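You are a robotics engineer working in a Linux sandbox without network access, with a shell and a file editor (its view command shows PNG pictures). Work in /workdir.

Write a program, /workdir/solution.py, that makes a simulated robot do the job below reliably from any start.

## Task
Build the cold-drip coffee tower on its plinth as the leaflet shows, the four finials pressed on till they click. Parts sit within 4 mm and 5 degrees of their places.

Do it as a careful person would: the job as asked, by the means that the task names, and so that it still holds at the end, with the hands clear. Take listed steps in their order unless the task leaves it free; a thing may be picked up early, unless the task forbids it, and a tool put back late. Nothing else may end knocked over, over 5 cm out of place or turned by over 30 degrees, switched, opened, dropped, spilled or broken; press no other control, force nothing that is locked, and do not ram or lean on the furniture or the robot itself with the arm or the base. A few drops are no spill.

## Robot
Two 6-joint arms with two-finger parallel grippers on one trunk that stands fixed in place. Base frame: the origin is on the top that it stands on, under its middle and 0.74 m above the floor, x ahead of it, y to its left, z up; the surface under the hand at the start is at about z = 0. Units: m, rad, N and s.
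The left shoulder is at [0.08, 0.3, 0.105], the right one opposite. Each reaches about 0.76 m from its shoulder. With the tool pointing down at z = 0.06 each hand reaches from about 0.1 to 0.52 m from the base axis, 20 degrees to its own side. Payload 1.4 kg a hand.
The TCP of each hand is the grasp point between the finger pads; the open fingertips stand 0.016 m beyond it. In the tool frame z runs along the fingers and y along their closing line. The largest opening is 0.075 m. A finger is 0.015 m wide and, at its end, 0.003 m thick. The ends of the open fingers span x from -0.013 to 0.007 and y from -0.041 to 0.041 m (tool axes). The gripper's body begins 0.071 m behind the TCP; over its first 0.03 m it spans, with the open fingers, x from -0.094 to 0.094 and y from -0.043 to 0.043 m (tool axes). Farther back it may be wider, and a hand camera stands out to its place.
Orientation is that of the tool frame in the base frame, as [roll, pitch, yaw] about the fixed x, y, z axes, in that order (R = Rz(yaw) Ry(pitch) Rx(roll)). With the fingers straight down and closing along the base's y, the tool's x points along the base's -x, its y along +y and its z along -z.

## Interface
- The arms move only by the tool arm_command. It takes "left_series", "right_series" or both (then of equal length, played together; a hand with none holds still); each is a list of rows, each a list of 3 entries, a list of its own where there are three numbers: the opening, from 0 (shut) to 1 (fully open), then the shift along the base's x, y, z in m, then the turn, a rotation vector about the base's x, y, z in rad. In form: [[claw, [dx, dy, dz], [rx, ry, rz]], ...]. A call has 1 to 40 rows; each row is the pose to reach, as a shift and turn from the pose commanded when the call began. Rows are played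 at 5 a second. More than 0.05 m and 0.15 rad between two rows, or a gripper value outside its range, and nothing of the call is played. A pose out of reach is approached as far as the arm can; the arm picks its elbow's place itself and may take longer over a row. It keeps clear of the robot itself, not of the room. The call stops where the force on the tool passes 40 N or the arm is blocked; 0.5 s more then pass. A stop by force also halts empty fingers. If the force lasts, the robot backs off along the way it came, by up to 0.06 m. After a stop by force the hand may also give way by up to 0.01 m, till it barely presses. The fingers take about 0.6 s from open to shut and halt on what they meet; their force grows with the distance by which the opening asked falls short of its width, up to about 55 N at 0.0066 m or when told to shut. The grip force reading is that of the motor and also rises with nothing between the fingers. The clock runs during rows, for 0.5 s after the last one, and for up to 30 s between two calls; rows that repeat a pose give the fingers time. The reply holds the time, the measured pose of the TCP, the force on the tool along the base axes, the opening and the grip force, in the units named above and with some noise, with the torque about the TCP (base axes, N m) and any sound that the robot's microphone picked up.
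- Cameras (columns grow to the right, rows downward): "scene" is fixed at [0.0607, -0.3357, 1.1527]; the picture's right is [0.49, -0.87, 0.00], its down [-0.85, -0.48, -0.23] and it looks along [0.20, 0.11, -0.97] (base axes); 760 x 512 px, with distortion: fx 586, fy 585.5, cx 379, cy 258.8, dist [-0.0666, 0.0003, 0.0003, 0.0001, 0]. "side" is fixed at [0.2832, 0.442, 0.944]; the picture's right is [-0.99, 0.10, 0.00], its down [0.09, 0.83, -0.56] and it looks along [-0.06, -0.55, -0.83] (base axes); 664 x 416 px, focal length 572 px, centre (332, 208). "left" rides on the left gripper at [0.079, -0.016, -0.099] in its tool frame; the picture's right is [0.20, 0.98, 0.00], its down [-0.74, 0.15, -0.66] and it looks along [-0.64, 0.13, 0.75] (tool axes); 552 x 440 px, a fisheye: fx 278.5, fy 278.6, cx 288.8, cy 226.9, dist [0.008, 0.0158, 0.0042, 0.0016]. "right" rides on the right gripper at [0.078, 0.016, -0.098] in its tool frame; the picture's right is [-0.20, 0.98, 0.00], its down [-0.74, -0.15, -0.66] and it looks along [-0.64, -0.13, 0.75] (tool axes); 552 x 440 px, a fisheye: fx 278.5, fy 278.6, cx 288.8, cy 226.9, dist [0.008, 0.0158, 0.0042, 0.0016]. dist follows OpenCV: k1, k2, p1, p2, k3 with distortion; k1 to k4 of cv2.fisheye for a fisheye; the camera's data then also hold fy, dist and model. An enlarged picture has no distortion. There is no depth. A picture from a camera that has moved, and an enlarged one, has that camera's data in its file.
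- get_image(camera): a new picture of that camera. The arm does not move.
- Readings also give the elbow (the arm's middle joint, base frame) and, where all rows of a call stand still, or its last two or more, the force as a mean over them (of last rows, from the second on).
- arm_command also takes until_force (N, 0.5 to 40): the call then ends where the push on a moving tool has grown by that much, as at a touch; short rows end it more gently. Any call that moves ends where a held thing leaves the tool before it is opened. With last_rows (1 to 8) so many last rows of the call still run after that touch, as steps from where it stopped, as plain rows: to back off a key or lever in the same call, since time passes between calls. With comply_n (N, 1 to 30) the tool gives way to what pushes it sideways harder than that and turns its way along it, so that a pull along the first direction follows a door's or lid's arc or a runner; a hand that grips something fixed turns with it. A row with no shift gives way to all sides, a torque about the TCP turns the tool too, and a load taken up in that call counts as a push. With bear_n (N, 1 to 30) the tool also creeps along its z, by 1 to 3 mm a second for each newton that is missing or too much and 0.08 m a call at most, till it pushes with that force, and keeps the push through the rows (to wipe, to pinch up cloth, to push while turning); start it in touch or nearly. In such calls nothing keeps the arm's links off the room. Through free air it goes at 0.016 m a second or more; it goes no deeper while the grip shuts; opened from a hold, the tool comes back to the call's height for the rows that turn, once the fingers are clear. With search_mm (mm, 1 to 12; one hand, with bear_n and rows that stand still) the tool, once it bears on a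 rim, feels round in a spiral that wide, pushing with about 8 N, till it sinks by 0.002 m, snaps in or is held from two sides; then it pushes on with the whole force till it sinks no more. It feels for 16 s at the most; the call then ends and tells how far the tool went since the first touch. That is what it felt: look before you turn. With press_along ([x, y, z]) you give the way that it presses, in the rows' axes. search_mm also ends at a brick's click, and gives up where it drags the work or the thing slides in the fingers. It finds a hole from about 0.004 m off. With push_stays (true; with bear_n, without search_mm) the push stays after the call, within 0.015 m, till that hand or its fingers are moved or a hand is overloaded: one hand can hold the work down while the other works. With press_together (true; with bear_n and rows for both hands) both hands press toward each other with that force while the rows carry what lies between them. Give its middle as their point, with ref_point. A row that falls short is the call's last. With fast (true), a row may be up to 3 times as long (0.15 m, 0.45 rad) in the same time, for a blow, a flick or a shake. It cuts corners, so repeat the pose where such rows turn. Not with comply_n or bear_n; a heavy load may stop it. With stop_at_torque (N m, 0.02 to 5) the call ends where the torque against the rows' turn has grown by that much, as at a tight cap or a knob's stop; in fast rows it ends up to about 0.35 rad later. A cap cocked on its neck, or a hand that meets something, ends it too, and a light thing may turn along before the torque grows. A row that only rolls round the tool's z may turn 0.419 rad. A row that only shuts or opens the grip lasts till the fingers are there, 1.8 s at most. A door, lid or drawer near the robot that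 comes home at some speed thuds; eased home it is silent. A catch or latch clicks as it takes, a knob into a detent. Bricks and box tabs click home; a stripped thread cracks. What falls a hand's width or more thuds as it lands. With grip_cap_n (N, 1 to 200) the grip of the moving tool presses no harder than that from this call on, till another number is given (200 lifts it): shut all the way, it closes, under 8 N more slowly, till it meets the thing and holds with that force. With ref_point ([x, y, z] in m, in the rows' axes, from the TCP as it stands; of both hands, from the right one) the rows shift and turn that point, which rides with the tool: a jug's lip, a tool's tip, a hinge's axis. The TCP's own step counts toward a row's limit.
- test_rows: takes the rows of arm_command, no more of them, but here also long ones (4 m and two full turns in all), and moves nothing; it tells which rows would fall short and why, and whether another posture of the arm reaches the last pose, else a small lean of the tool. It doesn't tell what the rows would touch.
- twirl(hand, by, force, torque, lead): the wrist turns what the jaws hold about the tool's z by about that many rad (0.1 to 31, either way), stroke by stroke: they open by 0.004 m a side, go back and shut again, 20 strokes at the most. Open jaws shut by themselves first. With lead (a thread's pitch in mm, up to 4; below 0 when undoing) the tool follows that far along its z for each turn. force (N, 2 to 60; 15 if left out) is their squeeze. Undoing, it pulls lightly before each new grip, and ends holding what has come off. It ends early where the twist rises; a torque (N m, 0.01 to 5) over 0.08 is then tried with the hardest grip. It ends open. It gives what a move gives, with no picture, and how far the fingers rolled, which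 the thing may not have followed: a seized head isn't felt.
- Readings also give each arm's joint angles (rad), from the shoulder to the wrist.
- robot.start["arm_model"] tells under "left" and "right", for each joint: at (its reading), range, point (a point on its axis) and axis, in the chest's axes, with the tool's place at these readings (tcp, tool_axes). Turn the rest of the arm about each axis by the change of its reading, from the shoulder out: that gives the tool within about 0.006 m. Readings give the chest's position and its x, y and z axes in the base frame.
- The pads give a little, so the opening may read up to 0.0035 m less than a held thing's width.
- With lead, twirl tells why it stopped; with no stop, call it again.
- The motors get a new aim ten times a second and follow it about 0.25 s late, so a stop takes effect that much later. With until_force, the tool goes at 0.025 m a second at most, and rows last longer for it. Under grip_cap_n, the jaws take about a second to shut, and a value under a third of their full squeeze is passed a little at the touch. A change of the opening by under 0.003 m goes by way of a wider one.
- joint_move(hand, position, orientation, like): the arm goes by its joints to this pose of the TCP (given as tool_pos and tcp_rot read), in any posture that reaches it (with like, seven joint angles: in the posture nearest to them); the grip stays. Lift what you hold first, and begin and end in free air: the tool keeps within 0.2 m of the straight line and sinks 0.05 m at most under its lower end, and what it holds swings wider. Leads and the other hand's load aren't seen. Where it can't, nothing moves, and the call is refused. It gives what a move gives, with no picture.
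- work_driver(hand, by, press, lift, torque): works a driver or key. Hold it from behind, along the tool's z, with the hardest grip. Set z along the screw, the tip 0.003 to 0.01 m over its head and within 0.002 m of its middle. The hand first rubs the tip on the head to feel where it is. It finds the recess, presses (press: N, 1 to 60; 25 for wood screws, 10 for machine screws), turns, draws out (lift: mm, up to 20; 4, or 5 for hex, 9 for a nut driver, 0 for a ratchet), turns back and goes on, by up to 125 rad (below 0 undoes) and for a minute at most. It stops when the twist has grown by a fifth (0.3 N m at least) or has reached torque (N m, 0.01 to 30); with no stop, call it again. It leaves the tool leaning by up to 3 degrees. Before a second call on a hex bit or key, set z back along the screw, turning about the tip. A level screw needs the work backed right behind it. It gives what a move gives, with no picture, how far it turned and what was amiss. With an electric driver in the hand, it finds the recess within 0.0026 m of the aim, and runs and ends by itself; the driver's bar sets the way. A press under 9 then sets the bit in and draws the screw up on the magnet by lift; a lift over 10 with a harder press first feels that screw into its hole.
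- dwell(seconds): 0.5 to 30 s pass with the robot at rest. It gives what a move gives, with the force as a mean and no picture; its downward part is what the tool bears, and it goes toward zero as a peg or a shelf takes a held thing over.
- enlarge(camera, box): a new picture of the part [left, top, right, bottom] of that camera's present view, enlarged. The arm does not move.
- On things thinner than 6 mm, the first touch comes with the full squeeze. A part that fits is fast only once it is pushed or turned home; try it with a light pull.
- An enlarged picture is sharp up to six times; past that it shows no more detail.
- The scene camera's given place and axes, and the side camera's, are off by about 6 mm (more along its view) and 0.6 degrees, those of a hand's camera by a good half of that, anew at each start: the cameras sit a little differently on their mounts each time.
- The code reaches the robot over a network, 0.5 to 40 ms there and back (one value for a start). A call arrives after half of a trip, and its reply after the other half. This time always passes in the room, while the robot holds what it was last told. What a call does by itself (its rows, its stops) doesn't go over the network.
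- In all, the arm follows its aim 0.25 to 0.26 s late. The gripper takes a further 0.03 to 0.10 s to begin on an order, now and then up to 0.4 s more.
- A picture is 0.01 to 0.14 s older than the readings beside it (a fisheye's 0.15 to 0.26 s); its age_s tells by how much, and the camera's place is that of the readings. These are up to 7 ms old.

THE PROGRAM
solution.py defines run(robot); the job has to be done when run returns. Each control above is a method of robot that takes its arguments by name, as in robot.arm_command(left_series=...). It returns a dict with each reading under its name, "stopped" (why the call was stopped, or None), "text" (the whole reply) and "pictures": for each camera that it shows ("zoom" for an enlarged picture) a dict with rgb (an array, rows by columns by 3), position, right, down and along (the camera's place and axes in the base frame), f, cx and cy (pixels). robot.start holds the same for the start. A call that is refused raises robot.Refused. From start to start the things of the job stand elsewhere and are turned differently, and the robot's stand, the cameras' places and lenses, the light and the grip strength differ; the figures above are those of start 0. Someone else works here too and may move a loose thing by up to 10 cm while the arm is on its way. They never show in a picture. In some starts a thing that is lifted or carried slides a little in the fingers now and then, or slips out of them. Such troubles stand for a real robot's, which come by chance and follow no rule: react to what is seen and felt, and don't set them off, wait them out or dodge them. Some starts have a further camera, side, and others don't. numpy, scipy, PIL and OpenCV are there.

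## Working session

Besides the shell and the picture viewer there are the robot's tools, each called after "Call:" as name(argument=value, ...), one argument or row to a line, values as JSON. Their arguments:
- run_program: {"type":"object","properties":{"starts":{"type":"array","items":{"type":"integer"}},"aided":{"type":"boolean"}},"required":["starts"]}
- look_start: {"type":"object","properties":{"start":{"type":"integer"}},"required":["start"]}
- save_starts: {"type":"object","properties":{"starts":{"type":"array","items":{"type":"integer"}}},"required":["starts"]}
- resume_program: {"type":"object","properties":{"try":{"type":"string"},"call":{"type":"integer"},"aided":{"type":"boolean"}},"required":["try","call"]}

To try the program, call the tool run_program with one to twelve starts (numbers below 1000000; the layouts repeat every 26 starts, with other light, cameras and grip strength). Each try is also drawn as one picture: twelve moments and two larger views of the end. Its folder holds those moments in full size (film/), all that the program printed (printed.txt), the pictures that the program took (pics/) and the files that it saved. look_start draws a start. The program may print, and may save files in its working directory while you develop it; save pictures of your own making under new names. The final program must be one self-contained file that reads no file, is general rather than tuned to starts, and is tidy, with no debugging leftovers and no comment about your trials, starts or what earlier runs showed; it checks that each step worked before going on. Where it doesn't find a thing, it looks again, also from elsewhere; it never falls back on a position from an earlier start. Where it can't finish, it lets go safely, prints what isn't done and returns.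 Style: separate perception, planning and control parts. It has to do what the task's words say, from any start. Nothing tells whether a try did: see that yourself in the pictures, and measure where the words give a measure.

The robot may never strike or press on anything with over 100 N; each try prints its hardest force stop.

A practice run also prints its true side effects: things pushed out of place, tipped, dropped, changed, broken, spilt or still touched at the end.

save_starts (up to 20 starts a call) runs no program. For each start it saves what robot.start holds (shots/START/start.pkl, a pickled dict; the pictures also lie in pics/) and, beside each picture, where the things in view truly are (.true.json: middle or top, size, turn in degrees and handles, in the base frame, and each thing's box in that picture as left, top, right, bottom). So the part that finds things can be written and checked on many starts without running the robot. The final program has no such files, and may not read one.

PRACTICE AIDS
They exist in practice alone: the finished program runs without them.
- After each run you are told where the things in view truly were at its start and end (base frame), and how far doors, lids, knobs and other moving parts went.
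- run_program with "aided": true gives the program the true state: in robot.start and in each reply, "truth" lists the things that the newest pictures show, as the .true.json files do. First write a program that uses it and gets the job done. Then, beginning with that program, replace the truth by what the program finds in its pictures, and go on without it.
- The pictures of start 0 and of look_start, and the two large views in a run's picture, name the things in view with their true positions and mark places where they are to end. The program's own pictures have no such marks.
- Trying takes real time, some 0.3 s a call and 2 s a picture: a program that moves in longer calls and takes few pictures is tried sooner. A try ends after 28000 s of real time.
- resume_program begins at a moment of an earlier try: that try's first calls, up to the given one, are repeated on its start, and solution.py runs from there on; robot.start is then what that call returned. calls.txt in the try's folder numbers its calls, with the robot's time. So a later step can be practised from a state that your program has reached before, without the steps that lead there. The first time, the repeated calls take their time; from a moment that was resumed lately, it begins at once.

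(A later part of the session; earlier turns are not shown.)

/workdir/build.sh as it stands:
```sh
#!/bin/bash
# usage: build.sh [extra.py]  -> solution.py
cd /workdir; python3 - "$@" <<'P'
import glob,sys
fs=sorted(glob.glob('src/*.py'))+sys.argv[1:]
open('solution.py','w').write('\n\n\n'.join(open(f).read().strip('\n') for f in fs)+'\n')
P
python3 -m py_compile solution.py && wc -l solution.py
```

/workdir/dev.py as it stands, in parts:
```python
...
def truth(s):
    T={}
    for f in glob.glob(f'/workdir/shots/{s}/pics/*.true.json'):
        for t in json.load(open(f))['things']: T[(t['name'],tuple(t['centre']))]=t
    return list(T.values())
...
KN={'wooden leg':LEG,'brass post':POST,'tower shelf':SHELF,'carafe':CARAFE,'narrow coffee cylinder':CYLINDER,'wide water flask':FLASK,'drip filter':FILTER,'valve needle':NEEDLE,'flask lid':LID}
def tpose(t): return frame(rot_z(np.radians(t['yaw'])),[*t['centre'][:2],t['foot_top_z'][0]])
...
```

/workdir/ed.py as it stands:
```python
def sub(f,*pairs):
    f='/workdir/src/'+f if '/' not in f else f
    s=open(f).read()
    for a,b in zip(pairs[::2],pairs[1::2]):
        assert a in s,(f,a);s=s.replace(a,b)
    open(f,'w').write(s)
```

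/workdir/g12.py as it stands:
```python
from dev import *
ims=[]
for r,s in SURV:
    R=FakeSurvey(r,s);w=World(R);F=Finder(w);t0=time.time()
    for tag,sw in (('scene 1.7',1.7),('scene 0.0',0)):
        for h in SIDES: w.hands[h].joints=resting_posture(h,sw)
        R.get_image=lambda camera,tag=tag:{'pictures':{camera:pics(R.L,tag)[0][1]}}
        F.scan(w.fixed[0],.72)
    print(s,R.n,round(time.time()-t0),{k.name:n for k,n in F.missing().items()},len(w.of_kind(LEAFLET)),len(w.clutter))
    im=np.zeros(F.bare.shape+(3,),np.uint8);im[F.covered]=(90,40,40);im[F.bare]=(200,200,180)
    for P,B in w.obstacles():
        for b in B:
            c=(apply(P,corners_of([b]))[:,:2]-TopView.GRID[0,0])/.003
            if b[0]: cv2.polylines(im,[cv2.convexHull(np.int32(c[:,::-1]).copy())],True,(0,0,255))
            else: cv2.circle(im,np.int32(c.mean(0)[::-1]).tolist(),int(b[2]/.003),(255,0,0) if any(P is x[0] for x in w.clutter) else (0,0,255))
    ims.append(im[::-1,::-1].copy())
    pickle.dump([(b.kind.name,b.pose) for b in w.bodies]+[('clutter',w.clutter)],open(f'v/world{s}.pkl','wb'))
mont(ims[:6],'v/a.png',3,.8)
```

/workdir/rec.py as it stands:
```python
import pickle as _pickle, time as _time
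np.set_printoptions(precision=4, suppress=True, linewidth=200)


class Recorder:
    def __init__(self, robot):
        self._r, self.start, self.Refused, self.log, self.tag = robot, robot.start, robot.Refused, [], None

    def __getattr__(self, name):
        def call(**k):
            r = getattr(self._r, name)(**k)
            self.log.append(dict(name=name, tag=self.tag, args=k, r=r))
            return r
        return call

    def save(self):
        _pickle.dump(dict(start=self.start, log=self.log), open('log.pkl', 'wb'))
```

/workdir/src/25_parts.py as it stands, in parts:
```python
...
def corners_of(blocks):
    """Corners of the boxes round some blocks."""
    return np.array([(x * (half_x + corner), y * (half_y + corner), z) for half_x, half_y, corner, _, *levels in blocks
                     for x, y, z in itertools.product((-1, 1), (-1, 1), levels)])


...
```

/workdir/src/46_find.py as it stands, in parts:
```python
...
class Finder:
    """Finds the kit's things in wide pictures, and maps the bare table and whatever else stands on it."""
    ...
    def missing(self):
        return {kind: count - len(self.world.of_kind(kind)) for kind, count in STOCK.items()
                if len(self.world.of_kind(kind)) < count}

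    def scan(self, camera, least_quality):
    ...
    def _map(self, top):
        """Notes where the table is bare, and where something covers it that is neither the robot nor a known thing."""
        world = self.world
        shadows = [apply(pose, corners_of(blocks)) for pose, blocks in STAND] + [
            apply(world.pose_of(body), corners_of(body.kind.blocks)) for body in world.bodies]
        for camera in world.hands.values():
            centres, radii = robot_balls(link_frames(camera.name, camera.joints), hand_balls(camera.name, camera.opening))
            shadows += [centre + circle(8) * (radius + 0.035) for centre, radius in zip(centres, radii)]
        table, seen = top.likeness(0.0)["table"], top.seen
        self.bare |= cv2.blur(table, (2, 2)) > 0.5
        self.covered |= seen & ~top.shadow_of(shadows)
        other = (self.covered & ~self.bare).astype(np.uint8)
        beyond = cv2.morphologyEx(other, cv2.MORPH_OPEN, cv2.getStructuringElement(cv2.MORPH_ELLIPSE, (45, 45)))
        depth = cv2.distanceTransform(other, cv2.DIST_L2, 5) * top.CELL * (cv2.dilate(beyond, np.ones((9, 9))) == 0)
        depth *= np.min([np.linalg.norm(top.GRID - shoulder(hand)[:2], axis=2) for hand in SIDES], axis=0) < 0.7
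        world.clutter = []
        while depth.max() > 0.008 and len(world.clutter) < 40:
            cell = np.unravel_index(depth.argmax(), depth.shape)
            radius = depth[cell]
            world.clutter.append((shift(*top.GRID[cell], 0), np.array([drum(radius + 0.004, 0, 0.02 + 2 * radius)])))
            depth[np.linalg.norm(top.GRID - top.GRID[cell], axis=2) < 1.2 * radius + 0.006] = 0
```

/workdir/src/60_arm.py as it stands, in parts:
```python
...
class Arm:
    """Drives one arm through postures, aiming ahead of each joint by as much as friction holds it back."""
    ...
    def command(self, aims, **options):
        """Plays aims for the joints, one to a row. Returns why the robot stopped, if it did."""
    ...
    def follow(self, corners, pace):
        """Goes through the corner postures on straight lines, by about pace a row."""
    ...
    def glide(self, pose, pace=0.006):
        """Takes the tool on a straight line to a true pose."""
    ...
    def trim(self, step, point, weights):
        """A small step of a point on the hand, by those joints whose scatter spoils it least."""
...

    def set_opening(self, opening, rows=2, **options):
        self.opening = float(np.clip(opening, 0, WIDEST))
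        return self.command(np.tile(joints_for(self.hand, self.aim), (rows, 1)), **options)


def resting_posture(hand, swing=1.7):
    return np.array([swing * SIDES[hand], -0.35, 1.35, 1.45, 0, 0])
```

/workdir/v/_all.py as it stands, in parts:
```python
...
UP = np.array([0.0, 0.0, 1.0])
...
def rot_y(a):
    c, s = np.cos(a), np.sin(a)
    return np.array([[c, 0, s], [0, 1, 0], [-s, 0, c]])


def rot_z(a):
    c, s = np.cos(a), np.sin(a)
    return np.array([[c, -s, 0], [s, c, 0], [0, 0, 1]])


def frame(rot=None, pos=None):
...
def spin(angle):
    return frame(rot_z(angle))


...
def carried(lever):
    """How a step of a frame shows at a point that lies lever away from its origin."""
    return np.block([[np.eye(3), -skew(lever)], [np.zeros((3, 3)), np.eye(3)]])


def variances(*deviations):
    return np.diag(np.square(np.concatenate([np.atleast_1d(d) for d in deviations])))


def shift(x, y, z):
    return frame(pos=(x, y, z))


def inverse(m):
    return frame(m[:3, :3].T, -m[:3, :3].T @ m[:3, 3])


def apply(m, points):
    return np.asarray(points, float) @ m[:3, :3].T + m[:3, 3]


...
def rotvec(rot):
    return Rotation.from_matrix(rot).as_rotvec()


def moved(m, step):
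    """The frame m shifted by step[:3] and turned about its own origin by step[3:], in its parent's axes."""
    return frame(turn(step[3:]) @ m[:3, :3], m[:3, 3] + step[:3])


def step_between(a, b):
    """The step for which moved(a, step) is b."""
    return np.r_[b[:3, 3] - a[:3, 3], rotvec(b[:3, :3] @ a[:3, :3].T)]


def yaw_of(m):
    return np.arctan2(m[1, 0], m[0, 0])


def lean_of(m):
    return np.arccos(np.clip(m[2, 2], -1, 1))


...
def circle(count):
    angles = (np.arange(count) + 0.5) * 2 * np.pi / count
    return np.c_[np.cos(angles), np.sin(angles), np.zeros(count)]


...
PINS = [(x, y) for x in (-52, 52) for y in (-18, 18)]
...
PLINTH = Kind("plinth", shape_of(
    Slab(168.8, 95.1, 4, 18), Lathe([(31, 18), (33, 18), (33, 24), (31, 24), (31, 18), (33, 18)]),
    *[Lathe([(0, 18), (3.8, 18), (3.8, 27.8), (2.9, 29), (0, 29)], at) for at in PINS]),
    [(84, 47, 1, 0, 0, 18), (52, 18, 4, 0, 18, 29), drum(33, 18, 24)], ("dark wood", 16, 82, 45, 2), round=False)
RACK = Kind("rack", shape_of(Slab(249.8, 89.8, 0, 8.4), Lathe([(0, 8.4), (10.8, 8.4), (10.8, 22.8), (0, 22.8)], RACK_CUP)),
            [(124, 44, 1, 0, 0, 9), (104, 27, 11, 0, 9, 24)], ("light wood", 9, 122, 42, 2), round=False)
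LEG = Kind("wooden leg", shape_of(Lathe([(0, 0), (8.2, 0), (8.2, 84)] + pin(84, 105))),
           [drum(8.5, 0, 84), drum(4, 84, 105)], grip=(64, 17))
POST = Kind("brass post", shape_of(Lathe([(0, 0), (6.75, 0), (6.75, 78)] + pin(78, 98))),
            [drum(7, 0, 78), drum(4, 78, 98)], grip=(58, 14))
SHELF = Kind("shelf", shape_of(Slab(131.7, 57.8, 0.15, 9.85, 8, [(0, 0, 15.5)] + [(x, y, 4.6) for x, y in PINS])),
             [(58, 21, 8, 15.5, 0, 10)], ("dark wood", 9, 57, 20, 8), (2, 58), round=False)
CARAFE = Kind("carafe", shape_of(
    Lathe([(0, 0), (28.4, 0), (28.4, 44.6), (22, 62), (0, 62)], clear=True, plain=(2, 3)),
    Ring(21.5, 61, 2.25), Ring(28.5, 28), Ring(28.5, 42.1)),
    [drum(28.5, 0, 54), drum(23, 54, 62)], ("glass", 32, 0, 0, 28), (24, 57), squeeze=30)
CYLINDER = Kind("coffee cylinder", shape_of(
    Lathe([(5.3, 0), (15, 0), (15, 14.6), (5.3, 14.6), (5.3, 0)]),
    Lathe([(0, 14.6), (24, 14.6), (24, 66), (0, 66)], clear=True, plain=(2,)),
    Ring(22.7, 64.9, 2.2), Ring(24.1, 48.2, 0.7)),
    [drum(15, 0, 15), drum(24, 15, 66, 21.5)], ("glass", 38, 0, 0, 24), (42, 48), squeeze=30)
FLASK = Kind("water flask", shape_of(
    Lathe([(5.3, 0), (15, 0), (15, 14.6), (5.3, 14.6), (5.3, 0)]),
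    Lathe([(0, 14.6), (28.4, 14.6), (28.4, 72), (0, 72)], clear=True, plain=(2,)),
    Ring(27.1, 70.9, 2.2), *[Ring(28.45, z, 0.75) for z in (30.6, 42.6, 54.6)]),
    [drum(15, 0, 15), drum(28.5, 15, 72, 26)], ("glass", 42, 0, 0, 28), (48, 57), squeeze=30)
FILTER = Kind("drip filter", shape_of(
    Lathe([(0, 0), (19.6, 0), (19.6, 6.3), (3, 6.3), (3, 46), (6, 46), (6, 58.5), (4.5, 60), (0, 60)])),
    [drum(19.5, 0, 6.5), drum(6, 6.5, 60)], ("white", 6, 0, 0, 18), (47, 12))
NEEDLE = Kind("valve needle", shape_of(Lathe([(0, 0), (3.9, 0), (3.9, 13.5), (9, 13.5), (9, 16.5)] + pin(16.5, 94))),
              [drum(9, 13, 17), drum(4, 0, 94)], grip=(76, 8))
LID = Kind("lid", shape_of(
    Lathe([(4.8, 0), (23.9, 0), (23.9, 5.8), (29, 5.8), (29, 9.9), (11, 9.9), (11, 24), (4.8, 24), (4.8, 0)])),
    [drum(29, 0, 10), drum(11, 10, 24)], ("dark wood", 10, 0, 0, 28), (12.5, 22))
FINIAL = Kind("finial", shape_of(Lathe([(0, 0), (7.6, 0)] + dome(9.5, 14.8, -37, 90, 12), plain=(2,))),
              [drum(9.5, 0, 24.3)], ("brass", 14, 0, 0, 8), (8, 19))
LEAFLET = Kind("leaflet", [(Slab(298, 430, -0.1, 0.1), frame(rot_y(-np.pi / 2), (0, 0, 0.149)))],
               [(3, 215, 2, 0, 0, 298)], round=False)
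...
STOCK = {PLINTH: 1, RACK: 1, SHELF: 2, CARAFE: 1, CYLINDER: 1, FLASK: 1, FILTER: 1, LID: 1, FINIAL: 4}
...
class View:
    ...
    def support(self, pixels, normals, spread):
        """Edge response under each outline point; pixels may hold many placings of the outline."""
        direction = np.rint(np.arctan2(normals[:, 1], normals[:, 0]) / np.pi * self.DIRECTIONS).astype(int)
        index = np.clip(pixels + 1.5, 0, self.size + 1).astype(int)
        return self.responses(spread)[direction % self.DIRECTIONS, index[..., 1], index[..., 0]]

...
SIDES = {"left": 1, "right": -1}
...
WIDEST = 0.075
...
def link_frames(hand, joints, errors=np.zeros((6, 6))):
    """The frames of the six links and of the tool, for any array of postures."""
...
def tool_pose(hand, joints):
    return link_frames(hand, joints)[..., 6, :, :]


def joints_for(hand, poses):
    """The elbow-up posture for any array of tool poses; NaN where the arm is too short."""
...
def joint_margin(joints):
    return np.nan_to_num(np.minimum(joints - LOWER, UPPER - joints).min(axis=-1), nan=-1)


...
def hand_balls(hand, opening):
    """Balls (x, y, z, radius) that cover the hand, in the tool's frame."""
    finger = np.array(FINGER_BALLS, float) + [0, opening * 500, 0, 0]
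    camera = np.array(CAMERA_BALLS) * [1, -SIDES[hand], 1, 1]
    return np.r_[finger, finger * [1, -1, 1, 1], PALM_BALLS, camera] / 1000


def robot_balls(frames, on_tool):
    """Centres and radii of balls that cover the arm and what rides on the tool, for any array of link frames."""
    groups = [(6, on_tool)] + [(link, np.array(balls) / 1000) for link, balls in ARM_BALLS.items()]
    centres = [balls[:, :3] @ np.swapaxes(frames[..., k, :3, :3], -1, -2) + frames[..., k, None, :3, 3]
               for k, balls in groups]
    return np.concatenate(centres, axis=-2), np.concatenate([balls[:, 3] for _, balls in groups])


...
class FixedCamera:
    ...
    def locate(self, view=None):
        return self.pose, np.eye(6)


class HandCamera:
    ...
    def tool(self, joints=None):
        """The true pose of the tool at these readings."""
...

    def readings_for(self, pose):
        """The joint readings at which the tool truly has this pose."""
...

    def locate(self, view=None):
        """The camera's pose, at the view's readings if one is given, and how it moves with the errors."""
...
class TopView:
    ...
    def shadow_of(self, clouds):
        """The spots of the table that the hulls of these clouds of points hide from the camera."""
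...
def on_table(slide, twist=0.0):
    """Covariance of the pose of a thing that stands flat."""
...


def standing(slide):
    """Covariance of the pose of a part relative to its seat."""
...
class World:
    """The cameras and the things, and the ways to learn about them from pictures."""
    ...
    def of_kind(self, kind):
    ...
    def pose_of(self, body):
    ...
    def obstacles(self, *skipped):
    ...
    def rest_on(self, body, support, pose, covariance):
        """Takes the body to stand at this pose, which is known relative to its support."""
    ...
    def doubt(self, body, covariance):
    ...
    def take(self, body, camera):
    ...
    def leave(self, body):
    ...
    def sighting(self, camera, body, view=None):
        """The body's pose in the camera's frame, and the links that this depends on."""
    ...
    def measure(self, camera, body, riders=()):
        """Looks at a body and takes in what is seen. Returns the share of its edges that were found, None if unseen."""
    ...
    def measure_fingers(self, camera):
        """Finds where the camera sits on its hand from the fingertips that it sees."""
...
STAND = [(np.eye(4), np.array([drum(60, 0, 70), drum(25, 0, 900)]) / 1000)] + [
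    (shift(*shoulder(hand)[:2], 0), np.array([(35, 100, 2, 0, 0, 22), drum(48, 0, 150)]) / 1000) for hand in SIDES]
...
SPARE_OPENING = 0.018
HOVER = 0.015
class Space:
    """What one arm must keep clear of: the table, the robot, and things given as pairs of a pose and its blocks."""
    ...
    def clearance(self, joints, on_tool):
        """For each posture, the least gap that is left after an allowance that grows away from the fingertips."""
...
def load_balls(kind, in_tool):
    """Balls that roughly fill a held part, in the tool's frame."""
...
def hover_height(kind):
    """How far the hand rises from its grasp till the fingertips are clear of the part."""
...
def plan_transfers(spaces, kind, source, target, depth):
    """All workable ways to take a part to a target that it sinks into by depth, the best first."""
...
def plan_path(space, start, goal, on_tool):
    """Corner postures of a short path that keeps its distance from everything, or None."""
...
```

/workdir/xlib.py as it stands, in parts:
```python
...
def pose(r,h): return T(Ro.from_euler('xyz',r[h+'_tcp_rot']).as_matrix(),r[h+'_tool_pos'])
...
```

View /workdir/v/a.png

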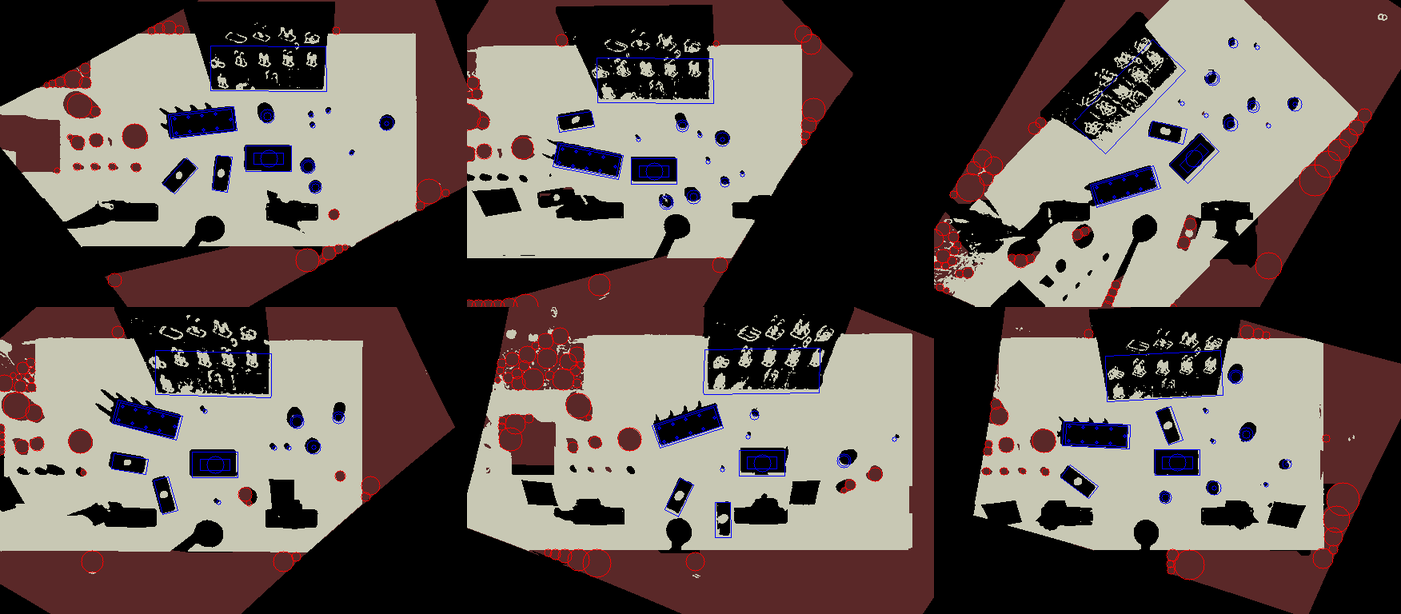

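```bash
cd /workdir && python3 - <<'E'
from ed import sub
s=open('src/46_find.py').read()
a=s.index("        shadows = [apply(pose");b=s.index("        depth = cv2")
s=s[:a]+'''        things = [apply(pose, corners_of(blocks)) for pose, blocks in STAND] + [
            apply(world.pose_of(body), corners_of(body.kind.blocks)) for body in world.bodies]
        arms = [centre + circle(8) * (radius + 0.02) for camera in world.hands.values() for centre, radius in zip(
            *robot_balls(link_frames(camera.name, camera.joints), hand_balls(camera.name, camera.opening)))]
        bare, clear_view = cv2.blur(top.likeness(0.0)["table"], (2, 2)) > 0.5, top.seen & ~top.shadow_of(arms)
        self.bare = bare | self.bare & ~clear_view
        self.covered = (self.covered | clear_view) & ~self.bare & ~top.shadow_of(things)
        other = self.covered.astype(np.uint8)
        beyond = cv2.morphologyEx(other | ~top.seen, cv2.MORPH_OPEN, cv2.getStructuringElement(cv2.MORPH_ELLIPSE, (45, 45)))
'''+s[b:]
open('src/46_find.py','w').write(s)
E
cat > src/55_steps.py <<'E'
# ---------------------------------------------------------------- planning: the leaflet's steps

@dataclass(eq=False)
class Step:
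    """A part and its seat: at (mm) from the mean of its supports, which it meets depth mm before it is home.

    guides are the earlier steps whose parts the hand's camera goes by; play is the miss (mm) that still goes in.
    """
    kind: Kind
    supports: list
    at: tuple
    depth: float
    play: float
    guides: list
    body: Body = None

    def __post_init__(self):
        self.at, self.depth, self.play = np.array(self.at) / 1000, self.depth / 1000, self.play / 1000


def leaflet_steps():
    plinth = Step(PLINTH, [], (0, 0, 0), 0, 0, [])
    carafe = Step(CARAFE, [plinth], (0, 0, 18), 11, 1.2, [plinth])
    legs = [Step(LEG, [plinth], (x, y, 18), 11, 0.8, [plinth]) for x, y in PINS]
    lower = Step(SHELF, legs, (0, 0, 84), 21, 0.8, [plinth, *legs])
    cylinder = Step(CYLINDER, [lower], (0, 0, -4.6), 14.6, 0.6, [lower])
    drip = Step(FILTER, [cylinder], (0, 0, 17), 49, 0.9, [lower, cylinder])
    posts = [Step(POST, [leg], (0, 0, 94), 11, 0.8, [lower, leg]) for leg in legs]
    upper = Step(SHELF, posts, (0, 0, 78), 20, 0.8, [lower, *posts])
    finials = [Step(FINIAL, [post], (0, 0, 88), 10, 0.7, [upper, post]) for post in posts]
    flask = Step(FLASK, [upper], (0, 0, -4.6), 14.6, 0.6, [upper])
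    needle = Step(NEEDLE, [flask], (0, 0, 3.5), 68.5, 0.7, [upper, flask])
    lid = Step(LID, [needle], (0, 0, 62.5), 31.5, 0.8, [flask, needle])
    return [plinth, carafe, *legs, lower, cylinder, drip, *posts, upper, *finials, flask, needle, lid]


def seat_of(step, plinth):
    """The upright pose at which the step's part is home."""
    spot = np.mean([apply(support.body.pose, step.at) for support in step.supports], axis=0)
    return frame(rot_z(yaw_of(plinth.pose)), spot)


def vantage_points(space, point, count):
    """Postures, far apart and well clear of everything, from which the hand's camera sees a point."""
    poses = np.array([frame(rot_z(yaw) @ rot_y(np.pi - tilt), point) @ shift(0.02, 0, -distance)
                      for yaw in np.arange(0, 2 * np.pi, np.pi / 8) for tilt in (0.1, 0.35, 0.6, 0.85)
                      for distance in (0.13, 0.17, 0.22)])
    joints = joints_for(space.hand, poses)
    joints = joints[(joint_margin(joints) > 0.1) & (joints[:, 2] > 0.6) & (np.abs(joints[:, 5]) < 1.5)]
    if len(joints):
        joints = joints[space.clearance(joints, hand_balls(space.hand, WIDEST)) > 0.04]
    chosen = list(joints[np.argsort(np.abs(joints[:, 4:]).sum(axis=1))[:1]])
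    while 0 < len(chosen) < min(count, len(joints)):
        chosen.append(joints[np.linalg.norm((joints[:, None] - chosen) * [2, 2, 2, 1, 1, 0.5], axis=2).min(axis=1).argmax()])
    return chosen[:1] + sorted(chosen[1:], key=lambda posture: posture[5])
E
cat > src/70_hand.py <<'E'
# ---------------------------------------------------------------- control: what one hand can do

class Mishap(Exception):
    """Something went wrong that a fresh look and another try may put right."""


class Hand:
    """An arm with its camera: it travels, picks parts up and seats them."""

    def __init__(self, world, name):
        self.world, self.name, self.camera = world, name, world.hands[name]
        self.arm = Arm(world.robot, self.camera)
        self.calibrated, self.resting = False, False

    @property
    def load(self):
        return next((body for body in self.world.bodies if body.holder is self.camera), None)

    @property
    def in_tool(self):
        return self.camera.mount @ self.load.pose

    def space(self, *skipped):
        return Space(self.name, self.world.obstacles(*skipped))

    def rest(self, posture=None):
        """Folds the arm up high, where it can swing freely, and swings it out of the way."""
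        posture = resting_posture(self.name) if posture is None else posture
        if not self.resting:
            self.travel(np.r_[self.arm.joints[0], resting_posture(self.name)[1:]])
        if np.abs(posture - self.arm.joints).max() > 0.05:
            self.checked(self.arm.follow([posture], 0.04))
        self.resting = True

    def travel(self, posture):
        if self.resting:
            self.rest(np.r_[posture[0], resting_posture(self.name)[1:]])
        balls = hand_balls(self.name, self.camera.opening)
        if self.load:
            balls = np.r_[balls, load_balls(self.load.kind, self.in_tool)]
        path = plan_path(self.space(), self.arm.joints, posture, balls) if np.all(np.isfinite(posture)) else None
        if path is None:
            raise Mishap("no free path")
        self.resting = False
        self.checked(self.arm.follow(path, 0.025 if self.load else 0.035))

    @staticmethod
    def checked(stop):
        if stop:
            raise Mishap(f"the arm stopped: {stop}")

    def calibrate(self, body, riders):
        """Learns the arm's errors from its fingertips and from several looks at a thing."""
        self.world.measure_fingers(self.camera)
        for posture in vantage_points(self.space(), apply(body.pose, body.kind.height / 2 * UP), 5):
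            self.travel(posture)
            self.world.measure(self.camera, body, riders)
            if body.kind is PLINTH:
                self.world.measure(self.camera, body)
        self.world.measure_fingers(self.camera)
        self.calibrated = True

    def settle(self, pose, point, play, twist=0.005):
        """Brings the tool to a pose till a point (in the tool's frame) is within play of its place, sideways."""
        weights = np.array([1, 1, 0.35, 0.04, 0.04, twist])
        for _ in range(7):
            now = self.camera.tool()
            step = np.r_[apply(pose, point) - apply(now, point), rotvec(pose[:3, :3] @ now[:3, :3].T)]
            miss = np.linalg.norm(weights * step)
            note('   settle', (step * 1000).round(1))
            if miss < play or not self.arm.trim(step, apply(tool_pose(self.name, self.arm.joints), point), weights):
                break
        return miss

    def sight(self, body, slide):
        """Measures a loose part that may have been nudged or moved."""
        for spread in (slide, 0.02):
            self.world.doubt(body, on_table(spread, 0 if body.kind.round else 8 * spread))
            quality = self.world.measure(self.camera, body)
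            if quality is not None and quality > self.world.GOOD_FIT:
                return
        self.world.bodies.remove(body)
        raise Mishap(f"the {body.kind.name} is not where it was")

    def pick(self, body, transfer):
        kind, world, arm = body.kind, self.world, self.arm
        likeness = inverse(body.pose) @ transfer.source

        def above(height):
            upright = frame(rot_z(yaw_of(body.pose @ likeness)), body.pose[:3, 3] + height * UP)
            return upright @ transfer.grasp

        arm.opening = min(kind.grip[1] + SPARE_OPENING, WIDEST)
        self.travel(self.camera.readings_for(above(hover_height(kind) + 0.008)))
        for rack in world.of_kind(RACK) if not kind.patch else ():
            world.measure(self.camera, rack, [b for b in world.bodies if not b.kind.patch and not b.seated and b.kind.grip[1]])
        self.sight(body, 0.004 if kind.patch else 0.0005)
        self.checked(arm.glide(above(hover_height(kind) - 0.005)))
        self.sight(body, 0.0005)
        self.checked(arm.glide(above(0.003)))
        world.measure(self.camera, body)
        self.settle(above(0), (0, 0, 0.01), 0.0009, 0.005 if kind.round else 0.03)
        world.measure(self.camera, body)
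        arm.set_opening(0, 6, grip_cap_n=kind.squeeze)
        note('  grip', kind.name, arm.width, arm.reply[self.name + '_finger_force'])
        if not -0.005 < arm.width - kind.grip[1] < 0.003:
            arm.set_opening(kind.grip[1] + SPARE_OPENING)
            self.checked(arm.glide(above(hover_height(kind))))
            raise Mishap(f"the fingers missed the {kind.name}")
        world.take(body, self.camera)
        self.check_load([0.0005, 0.002, 0.0003], [0.02, 0.008, 0.03])
        self.checked(arm.glide(shift(0, 0, 2 * HOVER) @ self.camera.tool(), 0.004))
        self.check_load([0.0005, 0.0002, 0.0005], [0.004, 0.02, 0.004])

    def check_load(self, slides, twists):
        """Measures the held part, which may have slid or turned in the fingers by about this much (tool axes)."""
        body = self.load
        axes = self.camera.mount[:3, :3].T
        lever = carried(body.pose[:3, 3] - apply(inverse(self.camera.mount), (0, 0, 0.005))) @ block_diag(axes, axes)
        before = self.in_tool
        for spread in (variances(slides, twists), variances([0.004, 0.001, 0.004], [0.02, 0.15, 0.02])):
            self.world.doubt(body, lever @ spread @ lever.T)
            quality = self.world.measure(self.camera, body)
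            note('   load', quality and round(quality, 2), (step_between(before, self.in_tool) * 1000).round(1))
            if quality is not None and quality > self.world.GOOD_FIT:
                return

    def place(self, seat, likeness, step):
        """Sets the held part on its seat (a function that gives the latest estimate) and lets go."""
        body, world, arm = self.load, self.world, self.arm
        kind = body.kind

        def above(height):
            return shift(0, 0, height) @ seat() @ likeness @ inverse(self.in_tool)

        def look():
            for guide in step.guides:
                world.measure(self.camera, guide.body)

        def height():
            return (self.camera.tool() @ self.in_tool)[2, 3] - seat()[2, 3]

        twist = 0.005 if kind.round else 0.055
        self.travel(self.camera.readings_for(above(step.depth + HOVER)))
        self.check_load([0.0002] * 3, [0.002, 0.005, 0.002])
        look()
        for attempt in range(6):
            self.checked(arm.glide(above(step.depth + 0.004), 0.004))
            if attempt:
                self.check_load([0.0005] * 3, [0.004, 0.02, 0.004])
            look()
            self.settle(above(step.depth + 0.003), self.in_tool[:3, 3], step.play * 0.75, twist)
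            self.checked(arm.glide(above(step.depth - 0.006), 0.002))
            note('  entered', round((height() - step.depth) * 1000, 1), (step_between(self.camera.tool() @ self.in_tool, seat() @ likeness) * 1000).round(1))
            if height() > step.depth - 0.003:
                continue
            self.checked(arm.glide(above(-0.003), 0.003))
            note('  down', (step_between(self.camera.tool() @ self.in_tool, seat() @ likeness) * 1000).round(1), arm.reply[self.name + '_force'])
            if height() < 0.003 or kind is FINIAL:
                break
        else:
            raise Mishap(f"the {kind.name} does not go in")
        if kind is FINIAL:
            for push in (0.008, 0.014, 0.02, 0.028):
                arm.glide(above(-push), 0.003)
                note('  press', (step_between(self.camera.tool() @ self.in_tool, seat() @ likeness) * 1000).round(1), arm.reply[self.name + '_force'], [l for l in arm.reply['text'].split('\n') if 'sound' in l or 'click' in l])
                if 'click' in arm.reply['text']:
                    break
        self.let_go()

    def let_go(self):
        body, arm = self.load, self.arm
        arm.relax()
        self.world.leave(body)
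        arm.set_opening(body.kind.grip[1] + 0.012, 4)
        self.checked(arm.glide(shift(0, 0, hover_height(body.kind)) @ self.camera.tool()))
E
cat > src/80_job.py <<'E'
# ---------------------------------------------------------------- the job

class Stuck(Exception):
    """The job cannot go on."""


class Builder:
    STANCES = [(1.7, -0.35, 1.35), (0.0, -0.35, 1.35), (2.4, 0.3, 0.5), (0.9, -0.35, 1.35)]

    def __init__(self, robot):
        self.world = World(robot)
        self.finder = Finder(self.world)
        self.hands = {name: Hand(self.world, name) for name in SIDES}
        self.steps = leaflet_steps()

    def survey(self, least_stances=1):
        """Looks for whatever is missing, with the arms in one stance after another."""
        for least_quality in (0.72, 0.62):
            for count, (swing, lean, elbow) in enumerate(self.STANCES):
                if count >= least_stances and not self.finder.missing():
                    return
                for hand in self.hands.values():
                    hand.rest(np.r_[swing * SIDES[hand.name], lean, elbow, resting_posture(hand.name)[3:]])
                self.finder.scan(self.world.fixed[0], least_quality)
                note('survey', swing, {k.name: n for k, n in self.finder.missing().items()})
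            least_stances = 0

    def choose(self, step):
        """The part to take for a step, and how to take it to its seat."""
        seat, options = seat_of(step, self.steps[0].body), []
        for body in self.world.of_kind(step.kind):
            if not body.seated:
                spaces = [hand.space(body) for hand in self.hands.values()]
                options += [(t.score * (0.85 if self.hands[t.hand].resting else 1), body, t)
                            for t in plan_transfers(spaces, step.kind, body.pose, seat, step.depth)]
        if not options:
            raise Stuck(f"no way to take a {step.kind.name} to its seat")
        return max(options, key=lambda option: option[0])[1:]

    def ready(self, name):
        """The hand of this name, calibrated, with the other one out of its way."""
        for other in self.hands.values():
            if other.name != name:
                other.rest()
        hand = self.hands[name]
        if not hand.calibrated:
            hand.calibrate(self.steps[0].body, [step.body for step in self.steps[1:] if step.body])
        return hand

    def mount(self, step):
        world, plinth = self.world, self.steps[0].body
        if self.finder.missing():
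            self.survey()
        body, transfer = self.choose(step)
        note('STEP', step.kind.name, transfer.hand, round(transfer.score, 2), round(np.degrees(np.pi - lean_of(transfer.grasp))))
        hand = self.ready(transfer.hand)
        likeness = spin(yaw_of(transfer.target) - yaw_of(plinth.pose))
        hand.pick(body, transfer)
        likeness = likeness @ spin(yaw_of(inverse(transfer.grasp) @ inverse(hand.in_tool) * 0 + transfer.grasp @ hand.in_tool))
        hand.place(lambda: seat_of(step, plinth), likeness if step.kind.round else spin(np.pi * round(yaw_of(likeness) / np.pi)), step)
        world.doubt(body, variances([0.002] * 3, [0.02, 0.02, 0 if step.kind.round else 0.02]))
        for guide in step.guides[:1]:
            world.measure(hand.camera, guide.body)
        quality = world.measure(hand.camera, body)
        seat = seat_of(step, plinth)
        note('  placed', quality and round(quality, 2), ((body.pose[:3, 3] - seat[:3, 3]) * 1000).round(1), round(np.degrees(lean_of(body.pose)), 1))
        world.rest_on(body, step.supports[0].body, frame(rot_z(yaw_of(body.pose)), seat[:3, 3]), standing(step.play) + variances([0] * 5, 0 if step.kind.round else 0.01))
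        world.measure(hand.camera, body)
        body.seated, step.body = True, body

    def build(self):
        for hand in self.hands.values():
            hand.arm.follow([resting_posture(hand.name, 0)], 0.035)
            hand.resting = True
        self.survey(2)
        self.steps[0].body = self.world.of_kind(PLINTH)[0]
        for step in self.steps[1:]:
            for _ in range(3):
                try:
                    self.mount(step)
                    break
                except Mishap as mishap:
                    note('MISHAP', mishap)
                    if any(hand.load for hand in self.hands.values()):
                        return
            else:
                return
        for hand in self.hands.values():
            hand.rest()
E
python3 - <<'E'
from ed import sub
sub('80_job.py','inverse(transfer.grasp) @ inverse(hand.in_tool) * 0 + transfer.grasp @ hand.in_tool','transfer.grasp @ hand.in_tool')
sub('60_arm.py','''    def set_opening(''','''    def relax(self):
        """Takes the push out of the joints."""
        return self.command(np.array([self.joints] * 2))

    def set_opening(''')
E
cat >> rec.py <<'E'


_REC = []


def note(*a):
    n = len(_REC[0].log) if _REC else 0
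    _NOTES.append('%d ' % n + ' '.join(str(x) for x in a))


_NOTES = []
_measure = World.measure
_fit = World.fit
_FITS = []


def _fit2(self, camera, view, body, riders=()):
    out = _fit(self, camera, view, body, riders)
    fit, prior, links = out
    _FITS.append(dict(call=len(_REC[0].log) - 1, cam=camera.name, kind=body.kind.name, pose=fit.pose, prior=prior, q=fit.quality, n=len(fit.points), held=bool(body.holder),
                      C=camera.locate(view)[0], riders=len(riders), mount=getattr(camera, 'mount', None), opening=getattr(camera, 'opening', 0), seated=body.seated,
                      others=[(b.kind.name, self.sighting(camera, b, view)[0]) for b in self.bodies if b is not body and b.holder in (None, camera)]))
    if not body.holder:
        d = step_between(prior, fit.pose); R = _FITS[-1]['C'][:3, :3]
        note('    see', body.kind.name, '%.2f' % fit.quality, len(fit.points), (R @ d[:3] * 1000).round(1), (R @ d[3:] * 1000).round())
    return out


World.fit = _fit2
E
cat > e7.py <<'E'
def run(robot):
    import traceback
    robot = Recorder(robot)
    _REC.append(robot)
    b = Builder(robot)
    try:
        b.build()
    except Exception:
        note(traceback.format_exc())
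    finally:
        for l in robot.log:
            for p in l['r'].get('pictures', {}).values():
                p['rgb'] = cv2.imencode('.jpg', p['rgb'], [1, 96])[1]
        robot.save()
        _pickle.dump(dict(fits=_FITS, bodies=[(x.kind.name, x.pose) for x in b.world.bodies], errors={h: c.errors for h, c in b.world.hands.items()}), open('fits.pkl', 'wb'))
        open('notes.txt', 'w').write('\n'.join(_NOTES) + '\n')
        print(sum(s.body is not None for s in b.steps), [n[:100] for n in _NOTES if 'MISHAP' in n or 'Trace' in n])
E
cat > g13.py <<'E'
from dev import *
K={k.name:k for k in list(STOCK)+[LEG,POST,NEEDLE,LEAFLET]}
for s in (0,3,9,1,5,10,12,2):
    W=pickle.load(open(f'v/world{s}.pkl','rb'));T=truth(s)
    class B: pass
    def mk(k,P): b=B();b.kind=k;b.pose=P;b.seated=False;return b
    bodies=[mk(K[n],P) for n,P in W[:-1] if n in('plinth','rack','leaflet','finial')]+[mk(KN[t['name']],tpose(t)) for t in T]
    steps=leaflet_steps();steps[0].body=pl=bodies[0];o=[];t0=time.time()
    for st in steps[1:]:
        seat=seat_of(st,pl);opt=[]
        for b in bodies:
            if b.kind is st.kind and not b.seated:
                opt+=[(t.score,b,t) for t in plan_transfers([Space(h,[(x.pose,x.kind.blocks) for x in bodies if x is not b]) for h in SIDES],st.kind,b.pose,seat,st.depth)]
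        if opt: sc,b,t=max(opt,key=lambda x:x[0]);o.append('%s:%s%d/%d'%(st.kind.name.split()[-1][:3],t.hand[0],round(np.degrees(np.arcsin(t.grasp[0,2]))),sc*100))
        else:
            c=[b for b in bodies if b.kind is st.kind and not b.seated];b=c[0] if c else mk(st.kind,seat);o.append(st.kind.name.split()[-1][:3]+(':NONE' if c else ':-'))
        b.pose=seat;b.seated=True;st.body=b
    print(s,round(time.time()-t0),*o)
E
python3 g13.py; ./build.sh rec.py e7.py
```

```text
0 8 car:r8/116 leg:r16/106 leg:r24/104 leg:r24/104 leg:r30/98 she:r24/83 cyl:r16/72 fil:r24/32 pos:r30/104 pos:r36/69 pos:r36/100 pos:r36/93 she:NONE fin:r30/73 fin:r36/70 fin:r30/72 fin:r30/72 fla:r42/91 nee:r48/22 lid:r48/59
3 9 car:l24/101 leg:l8/117 leg:l16/104 leg:l16/110 leg:l16/104 she:l8/101 cyl:l16/108 fil:l30/32 pos:l30/102 pos:l36/93 pos:l30/104 pos:l36/81 she:l36/82 fin:r30/72 fin:r36/67 fin:l30/72 fin:l36/68 fla:l42/96 nee:l48/49 lid:l42/64
9 6 car:r24/105 leg:r8/116 leg:r16/107 leg:l24/104 leg:l24/44 she:l30/88 cyl:r24/107 fil:r48/29 pos:r30/103 pos:r30/103 pos:r42/97 pos:l42/22 she:NONE fin:r30/72 fin:r30/72 fin:r30/71 fin:r42/67 fla:r42/94 nee:r48/39 lid:r48/59
1 6 car:r8/119 leg:l16/110 leg:l24/101 leg:l16/109 leg:l16/105 she:l16/96 cyl:r24/107 fil:r24/33 pos:l30/104 pos:l36/94 pos:l30/104 pos:l36/96 she:l36/83 fin:r30/73 fin:r30/71 fin:l30/72 fin:r36/68 fla:l36/100 nee:r48/88 lid:r42/65
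5 5 car:r48/87 leg:l30/101 leg:r30/101 leg:l16/109 leg:l24/102 she:r8/90 cyl:r16/113 fil:r24/33 pos:r36/98 pos:r42/90 pos:l30/104 pos:l36/94 she:l42/18 fin:r30/73 fin:r30/72 fin:r30/72 fin:- fla:r36/99 nee:r48/71 lid:NONE
10 7 car:r8/119 leg:l16/110 leg:l24/101 leg:l16/111 leg:l16/105 she:l16/97 cyl:l16/106 fil:r24/33 pos:l30/103 pos:l36/95 pos:l30/103 pos:l30/100 she:l30/41 fin:r30/72 fin:r30/70 fin:l30/72 fin:- fla:r36/100 nee:l48/90 lid:r42/64
12 7 car:r-20/39 leg:r8/115 leg:r8/107 leg:r16/111 leg:r8/109 she:r16/96 cyl:r24/107 fil:r30/33 pos:r30/103 pos:r30/101 pos:r30/103 pos:r30/90 she:NONE fin:r30/72 fin:r30/71 fin:r30/71 fin:r48/37 fla:r36/52 nee:r48/43 lid:r48/60
2 6 car:r8/115 leg:r16/110 leg:r24/105 leg:r16/108 leg:r24/106 she:r0/27 cyl:r24/107 fil:r24/33 pos:r30/103 pos:r30/85 pos:r30/103 pos:r36/83 she:NONE fin:r30/72 fin:r36/70 fin:r30/71 fin:- fla:r42/86 nee:NONE lid:r48/60
1716 solution.py
```

```bash
cd /workdir; wc -l src/*
```

```text
   10 src/00_head.py
  101 src/10_geom.py
  167 src/20_solids.py
   96 src/25_parts.py
  165 src/30_view.py
  109 src/35_build.py
  131 src/40_belief.py
   64 src/42_spot.py
  143 src/44_world.py
   85 src/46_find.py
  142 src/50_plan.py
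   55 src/55_steps.py
   88 src/60_arm.py
  176 src/70_hand.py
   89 src/80_job.py
 1621 total
```

Call:
run_program(
  starts=[1,3],
  aided=true,
)

```text
start 1: the program ran to its end; ended at 759 s after 580 calls; force stops 0; side effects: dt shelf1 is still touched; picture: runs/010_start1/film.png
truly, at the start (base frame, m): wooden leg middle [0.428, 0.352, 0.062], turned -104.0 degrees; brass post middle [0.481, 0.34, 0.058], turned -104.0 degrees; wooden leg middle [0.416, 0.302, 0.062], turned -104.0 degrees; brass post middle [0.469, 0.289, 0.058], turned -104.0 degrees; wooden leg middle [0.404, 0.251, 0.062], turned -104.0 degrees; brass post middle [0.456, 0.239, 0.058], turned -104.0 degrees; wooden leg middle [0.391, 0.201, 0.062], turned -104.0 degrees; brass post middle [0.444, 0.188, 0.058], turned -104.0 degrees; tower shelf middle [0.146, 0.175, 0.005], turned -165.0 degrees; tower shelf middle [0.265, 0.31, 0.005], turned 81.0 degrees; carafe middle [0.428, -0.315, 0.031], turned 108.0 degrees; narrow coffee cylinder middle [0.443, -0.473, 0.033], turned 111.0 degrees; wide water flask middle [0.136, -0.145, 0.036], turned 43.0 degrees; drip filter middle [0.219, -0.483, 0.03], turned 68.0 degrees; valve needle middle [0.405, 0.144, 0.057], turned -104.0 degrees; flask lid middle [0.331, -0.379, 0.012], turned -16.0 degrees
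truly, at the end (base frame, m): wooden leg middle [0.281, -0.062, 0.072], turned 149.0 degrees; brass post middle [0.281, 0.041, 0.163], turned -160.0 degrees; wooden leg middle [0.281, 0.042, 0.072], turned 159.0 degrees; brass post middle [0.245, -0.061, 0.163], turned -131.0 degrees; wooden leg middle [0.245, 0.042, 0.072], turned -100.0 degrees; brass post middle [0.245, 0.043, 0.163], turned -119.0 degrees; wooden leg middle [0.245, -0.062, 0.072], turned -90.0 degrees; brass post middle [0.281, -0.062, 0.163], turned -152.0 degrees; tower shelf middle [0.263, -0.009, 0.109], turned 90.0 degrees; tower shelf middle [0.264, -0.009, 0.218], turned -90.0 degrees; carafe middle [0.263, -0.01, 0.051], turned 169.0 degrees; narrow coffee cylinder middle [0.262, -0.01, 0.131], turned -169.0 degrees; wide water flask middle [0.136, -0.145, 0.036], turned 43.0 degrees; drip filter middle [0.262, -0.01, 0.148], turned -164.0 degrees; valve needle middle [0.403, 0.144, 0.057], turned -103.0 degrees; flask lid middle [0.331, -0.379, 0.012], turned -16.0 degrees
13 ['580 MISHAP the shelf does not go in']

start 3: the program ran to its end; ended at 582 s after 424 calls; force stops 0; side effects: dt post1 is still touched; picture: runs/010_start3/film.png
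truly, at the start (base frame, m): wooden leg middle [0.245, 0.446, 0.062], turned -101.0 degrees; brass post middle [0.298, 0.435, 0.058], turned -101.0 degrees; wooden leg middle [0.236, 0.395, 0.062], turned -101.0 degrees; brass post middle [0.289, 0.384, 0.058], turned -101.0 degrees; wooden leg middle [0.226, 0.344, 0.062], turned -101.0 degrees; brass post middle [0.279, 0.333, 0.058], turned -101.0 degrees; wooden leg middle [0.216, 0.293, 0.062], turned -101.0 degrees; brass post middle [0.269, 0.282, 0.058], turned -101.0 degrees; tower shelf middle [0.4, 0.386, 0.005], turned 100.0 degrees; tower shelf middle [0.112, 0.452, 0.005], turned 99.0 degrees; carafe middle [0.097, 0.043, 0.031], turned 104.0 degrees; narrow coffee cylinder middle [0.385, -0.017, 0.033], turned -168.0 degrees; wide water flask middle [0.118, -0.056, 0.036], turned 127.0 degrees; drip filter middle [0.173, -0.174, 0.03], turned 143.0 degrees; valve needle middle [0.232, 0.236, 0.057], turned -101.0 degrees; flask lid middle [0.333, -0.166, 0.012], turned 27.0 degrees
truly, at the end (base frame, m): wooden leg middle [0.233, 0.035, 0.073], turned 140.0 degrees; brass post middle [0.298, 0.435, 0.058], turned -101.0 degrees; wooden leg middle [0.198, 0.034, 0.073], turned -152.0 degrees; brass post middle [0.195, 0.034, 0.174], turned -129.0 degrees; wooden leg middle [0.231, 0.139, 0.073], turned 159.0 degrees; brass post middle [0.278, 0.333, 0.058], turned -101.0 degrees; wooden leg middle [0.195, 0.138, 0.073], turned -130.0 degrees; brass post middle [0.236, 0.032, 0.164], turned -178.0 degrees; tower shelf middle [0.4, 0.386, 0.005], turned 100.0 degrees; tower shelf middle [0.215, 0.083, 0.11], turned -87.0 degrees; carafe middle [0.212, 0.09, 0.051], turned -167.0 degrees; narrow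 coffee cylinder middle [0.215, 0.083, 0.132], turned -175.0 degrees; wide water flask middle [0.118, -0.056, 0.036], turned 127.0 degrees; drip filter middle [0.215, 0.082, 0.149], turned -153.0 degrees; valve needle middle [0.232, 0.236, 0.057], turned -101.0 degrees; flask lid middle [0.333, -0.166, 0.012], turned 27.0 degrees
10 ['424 MISHAP the brass post does not go in']
```

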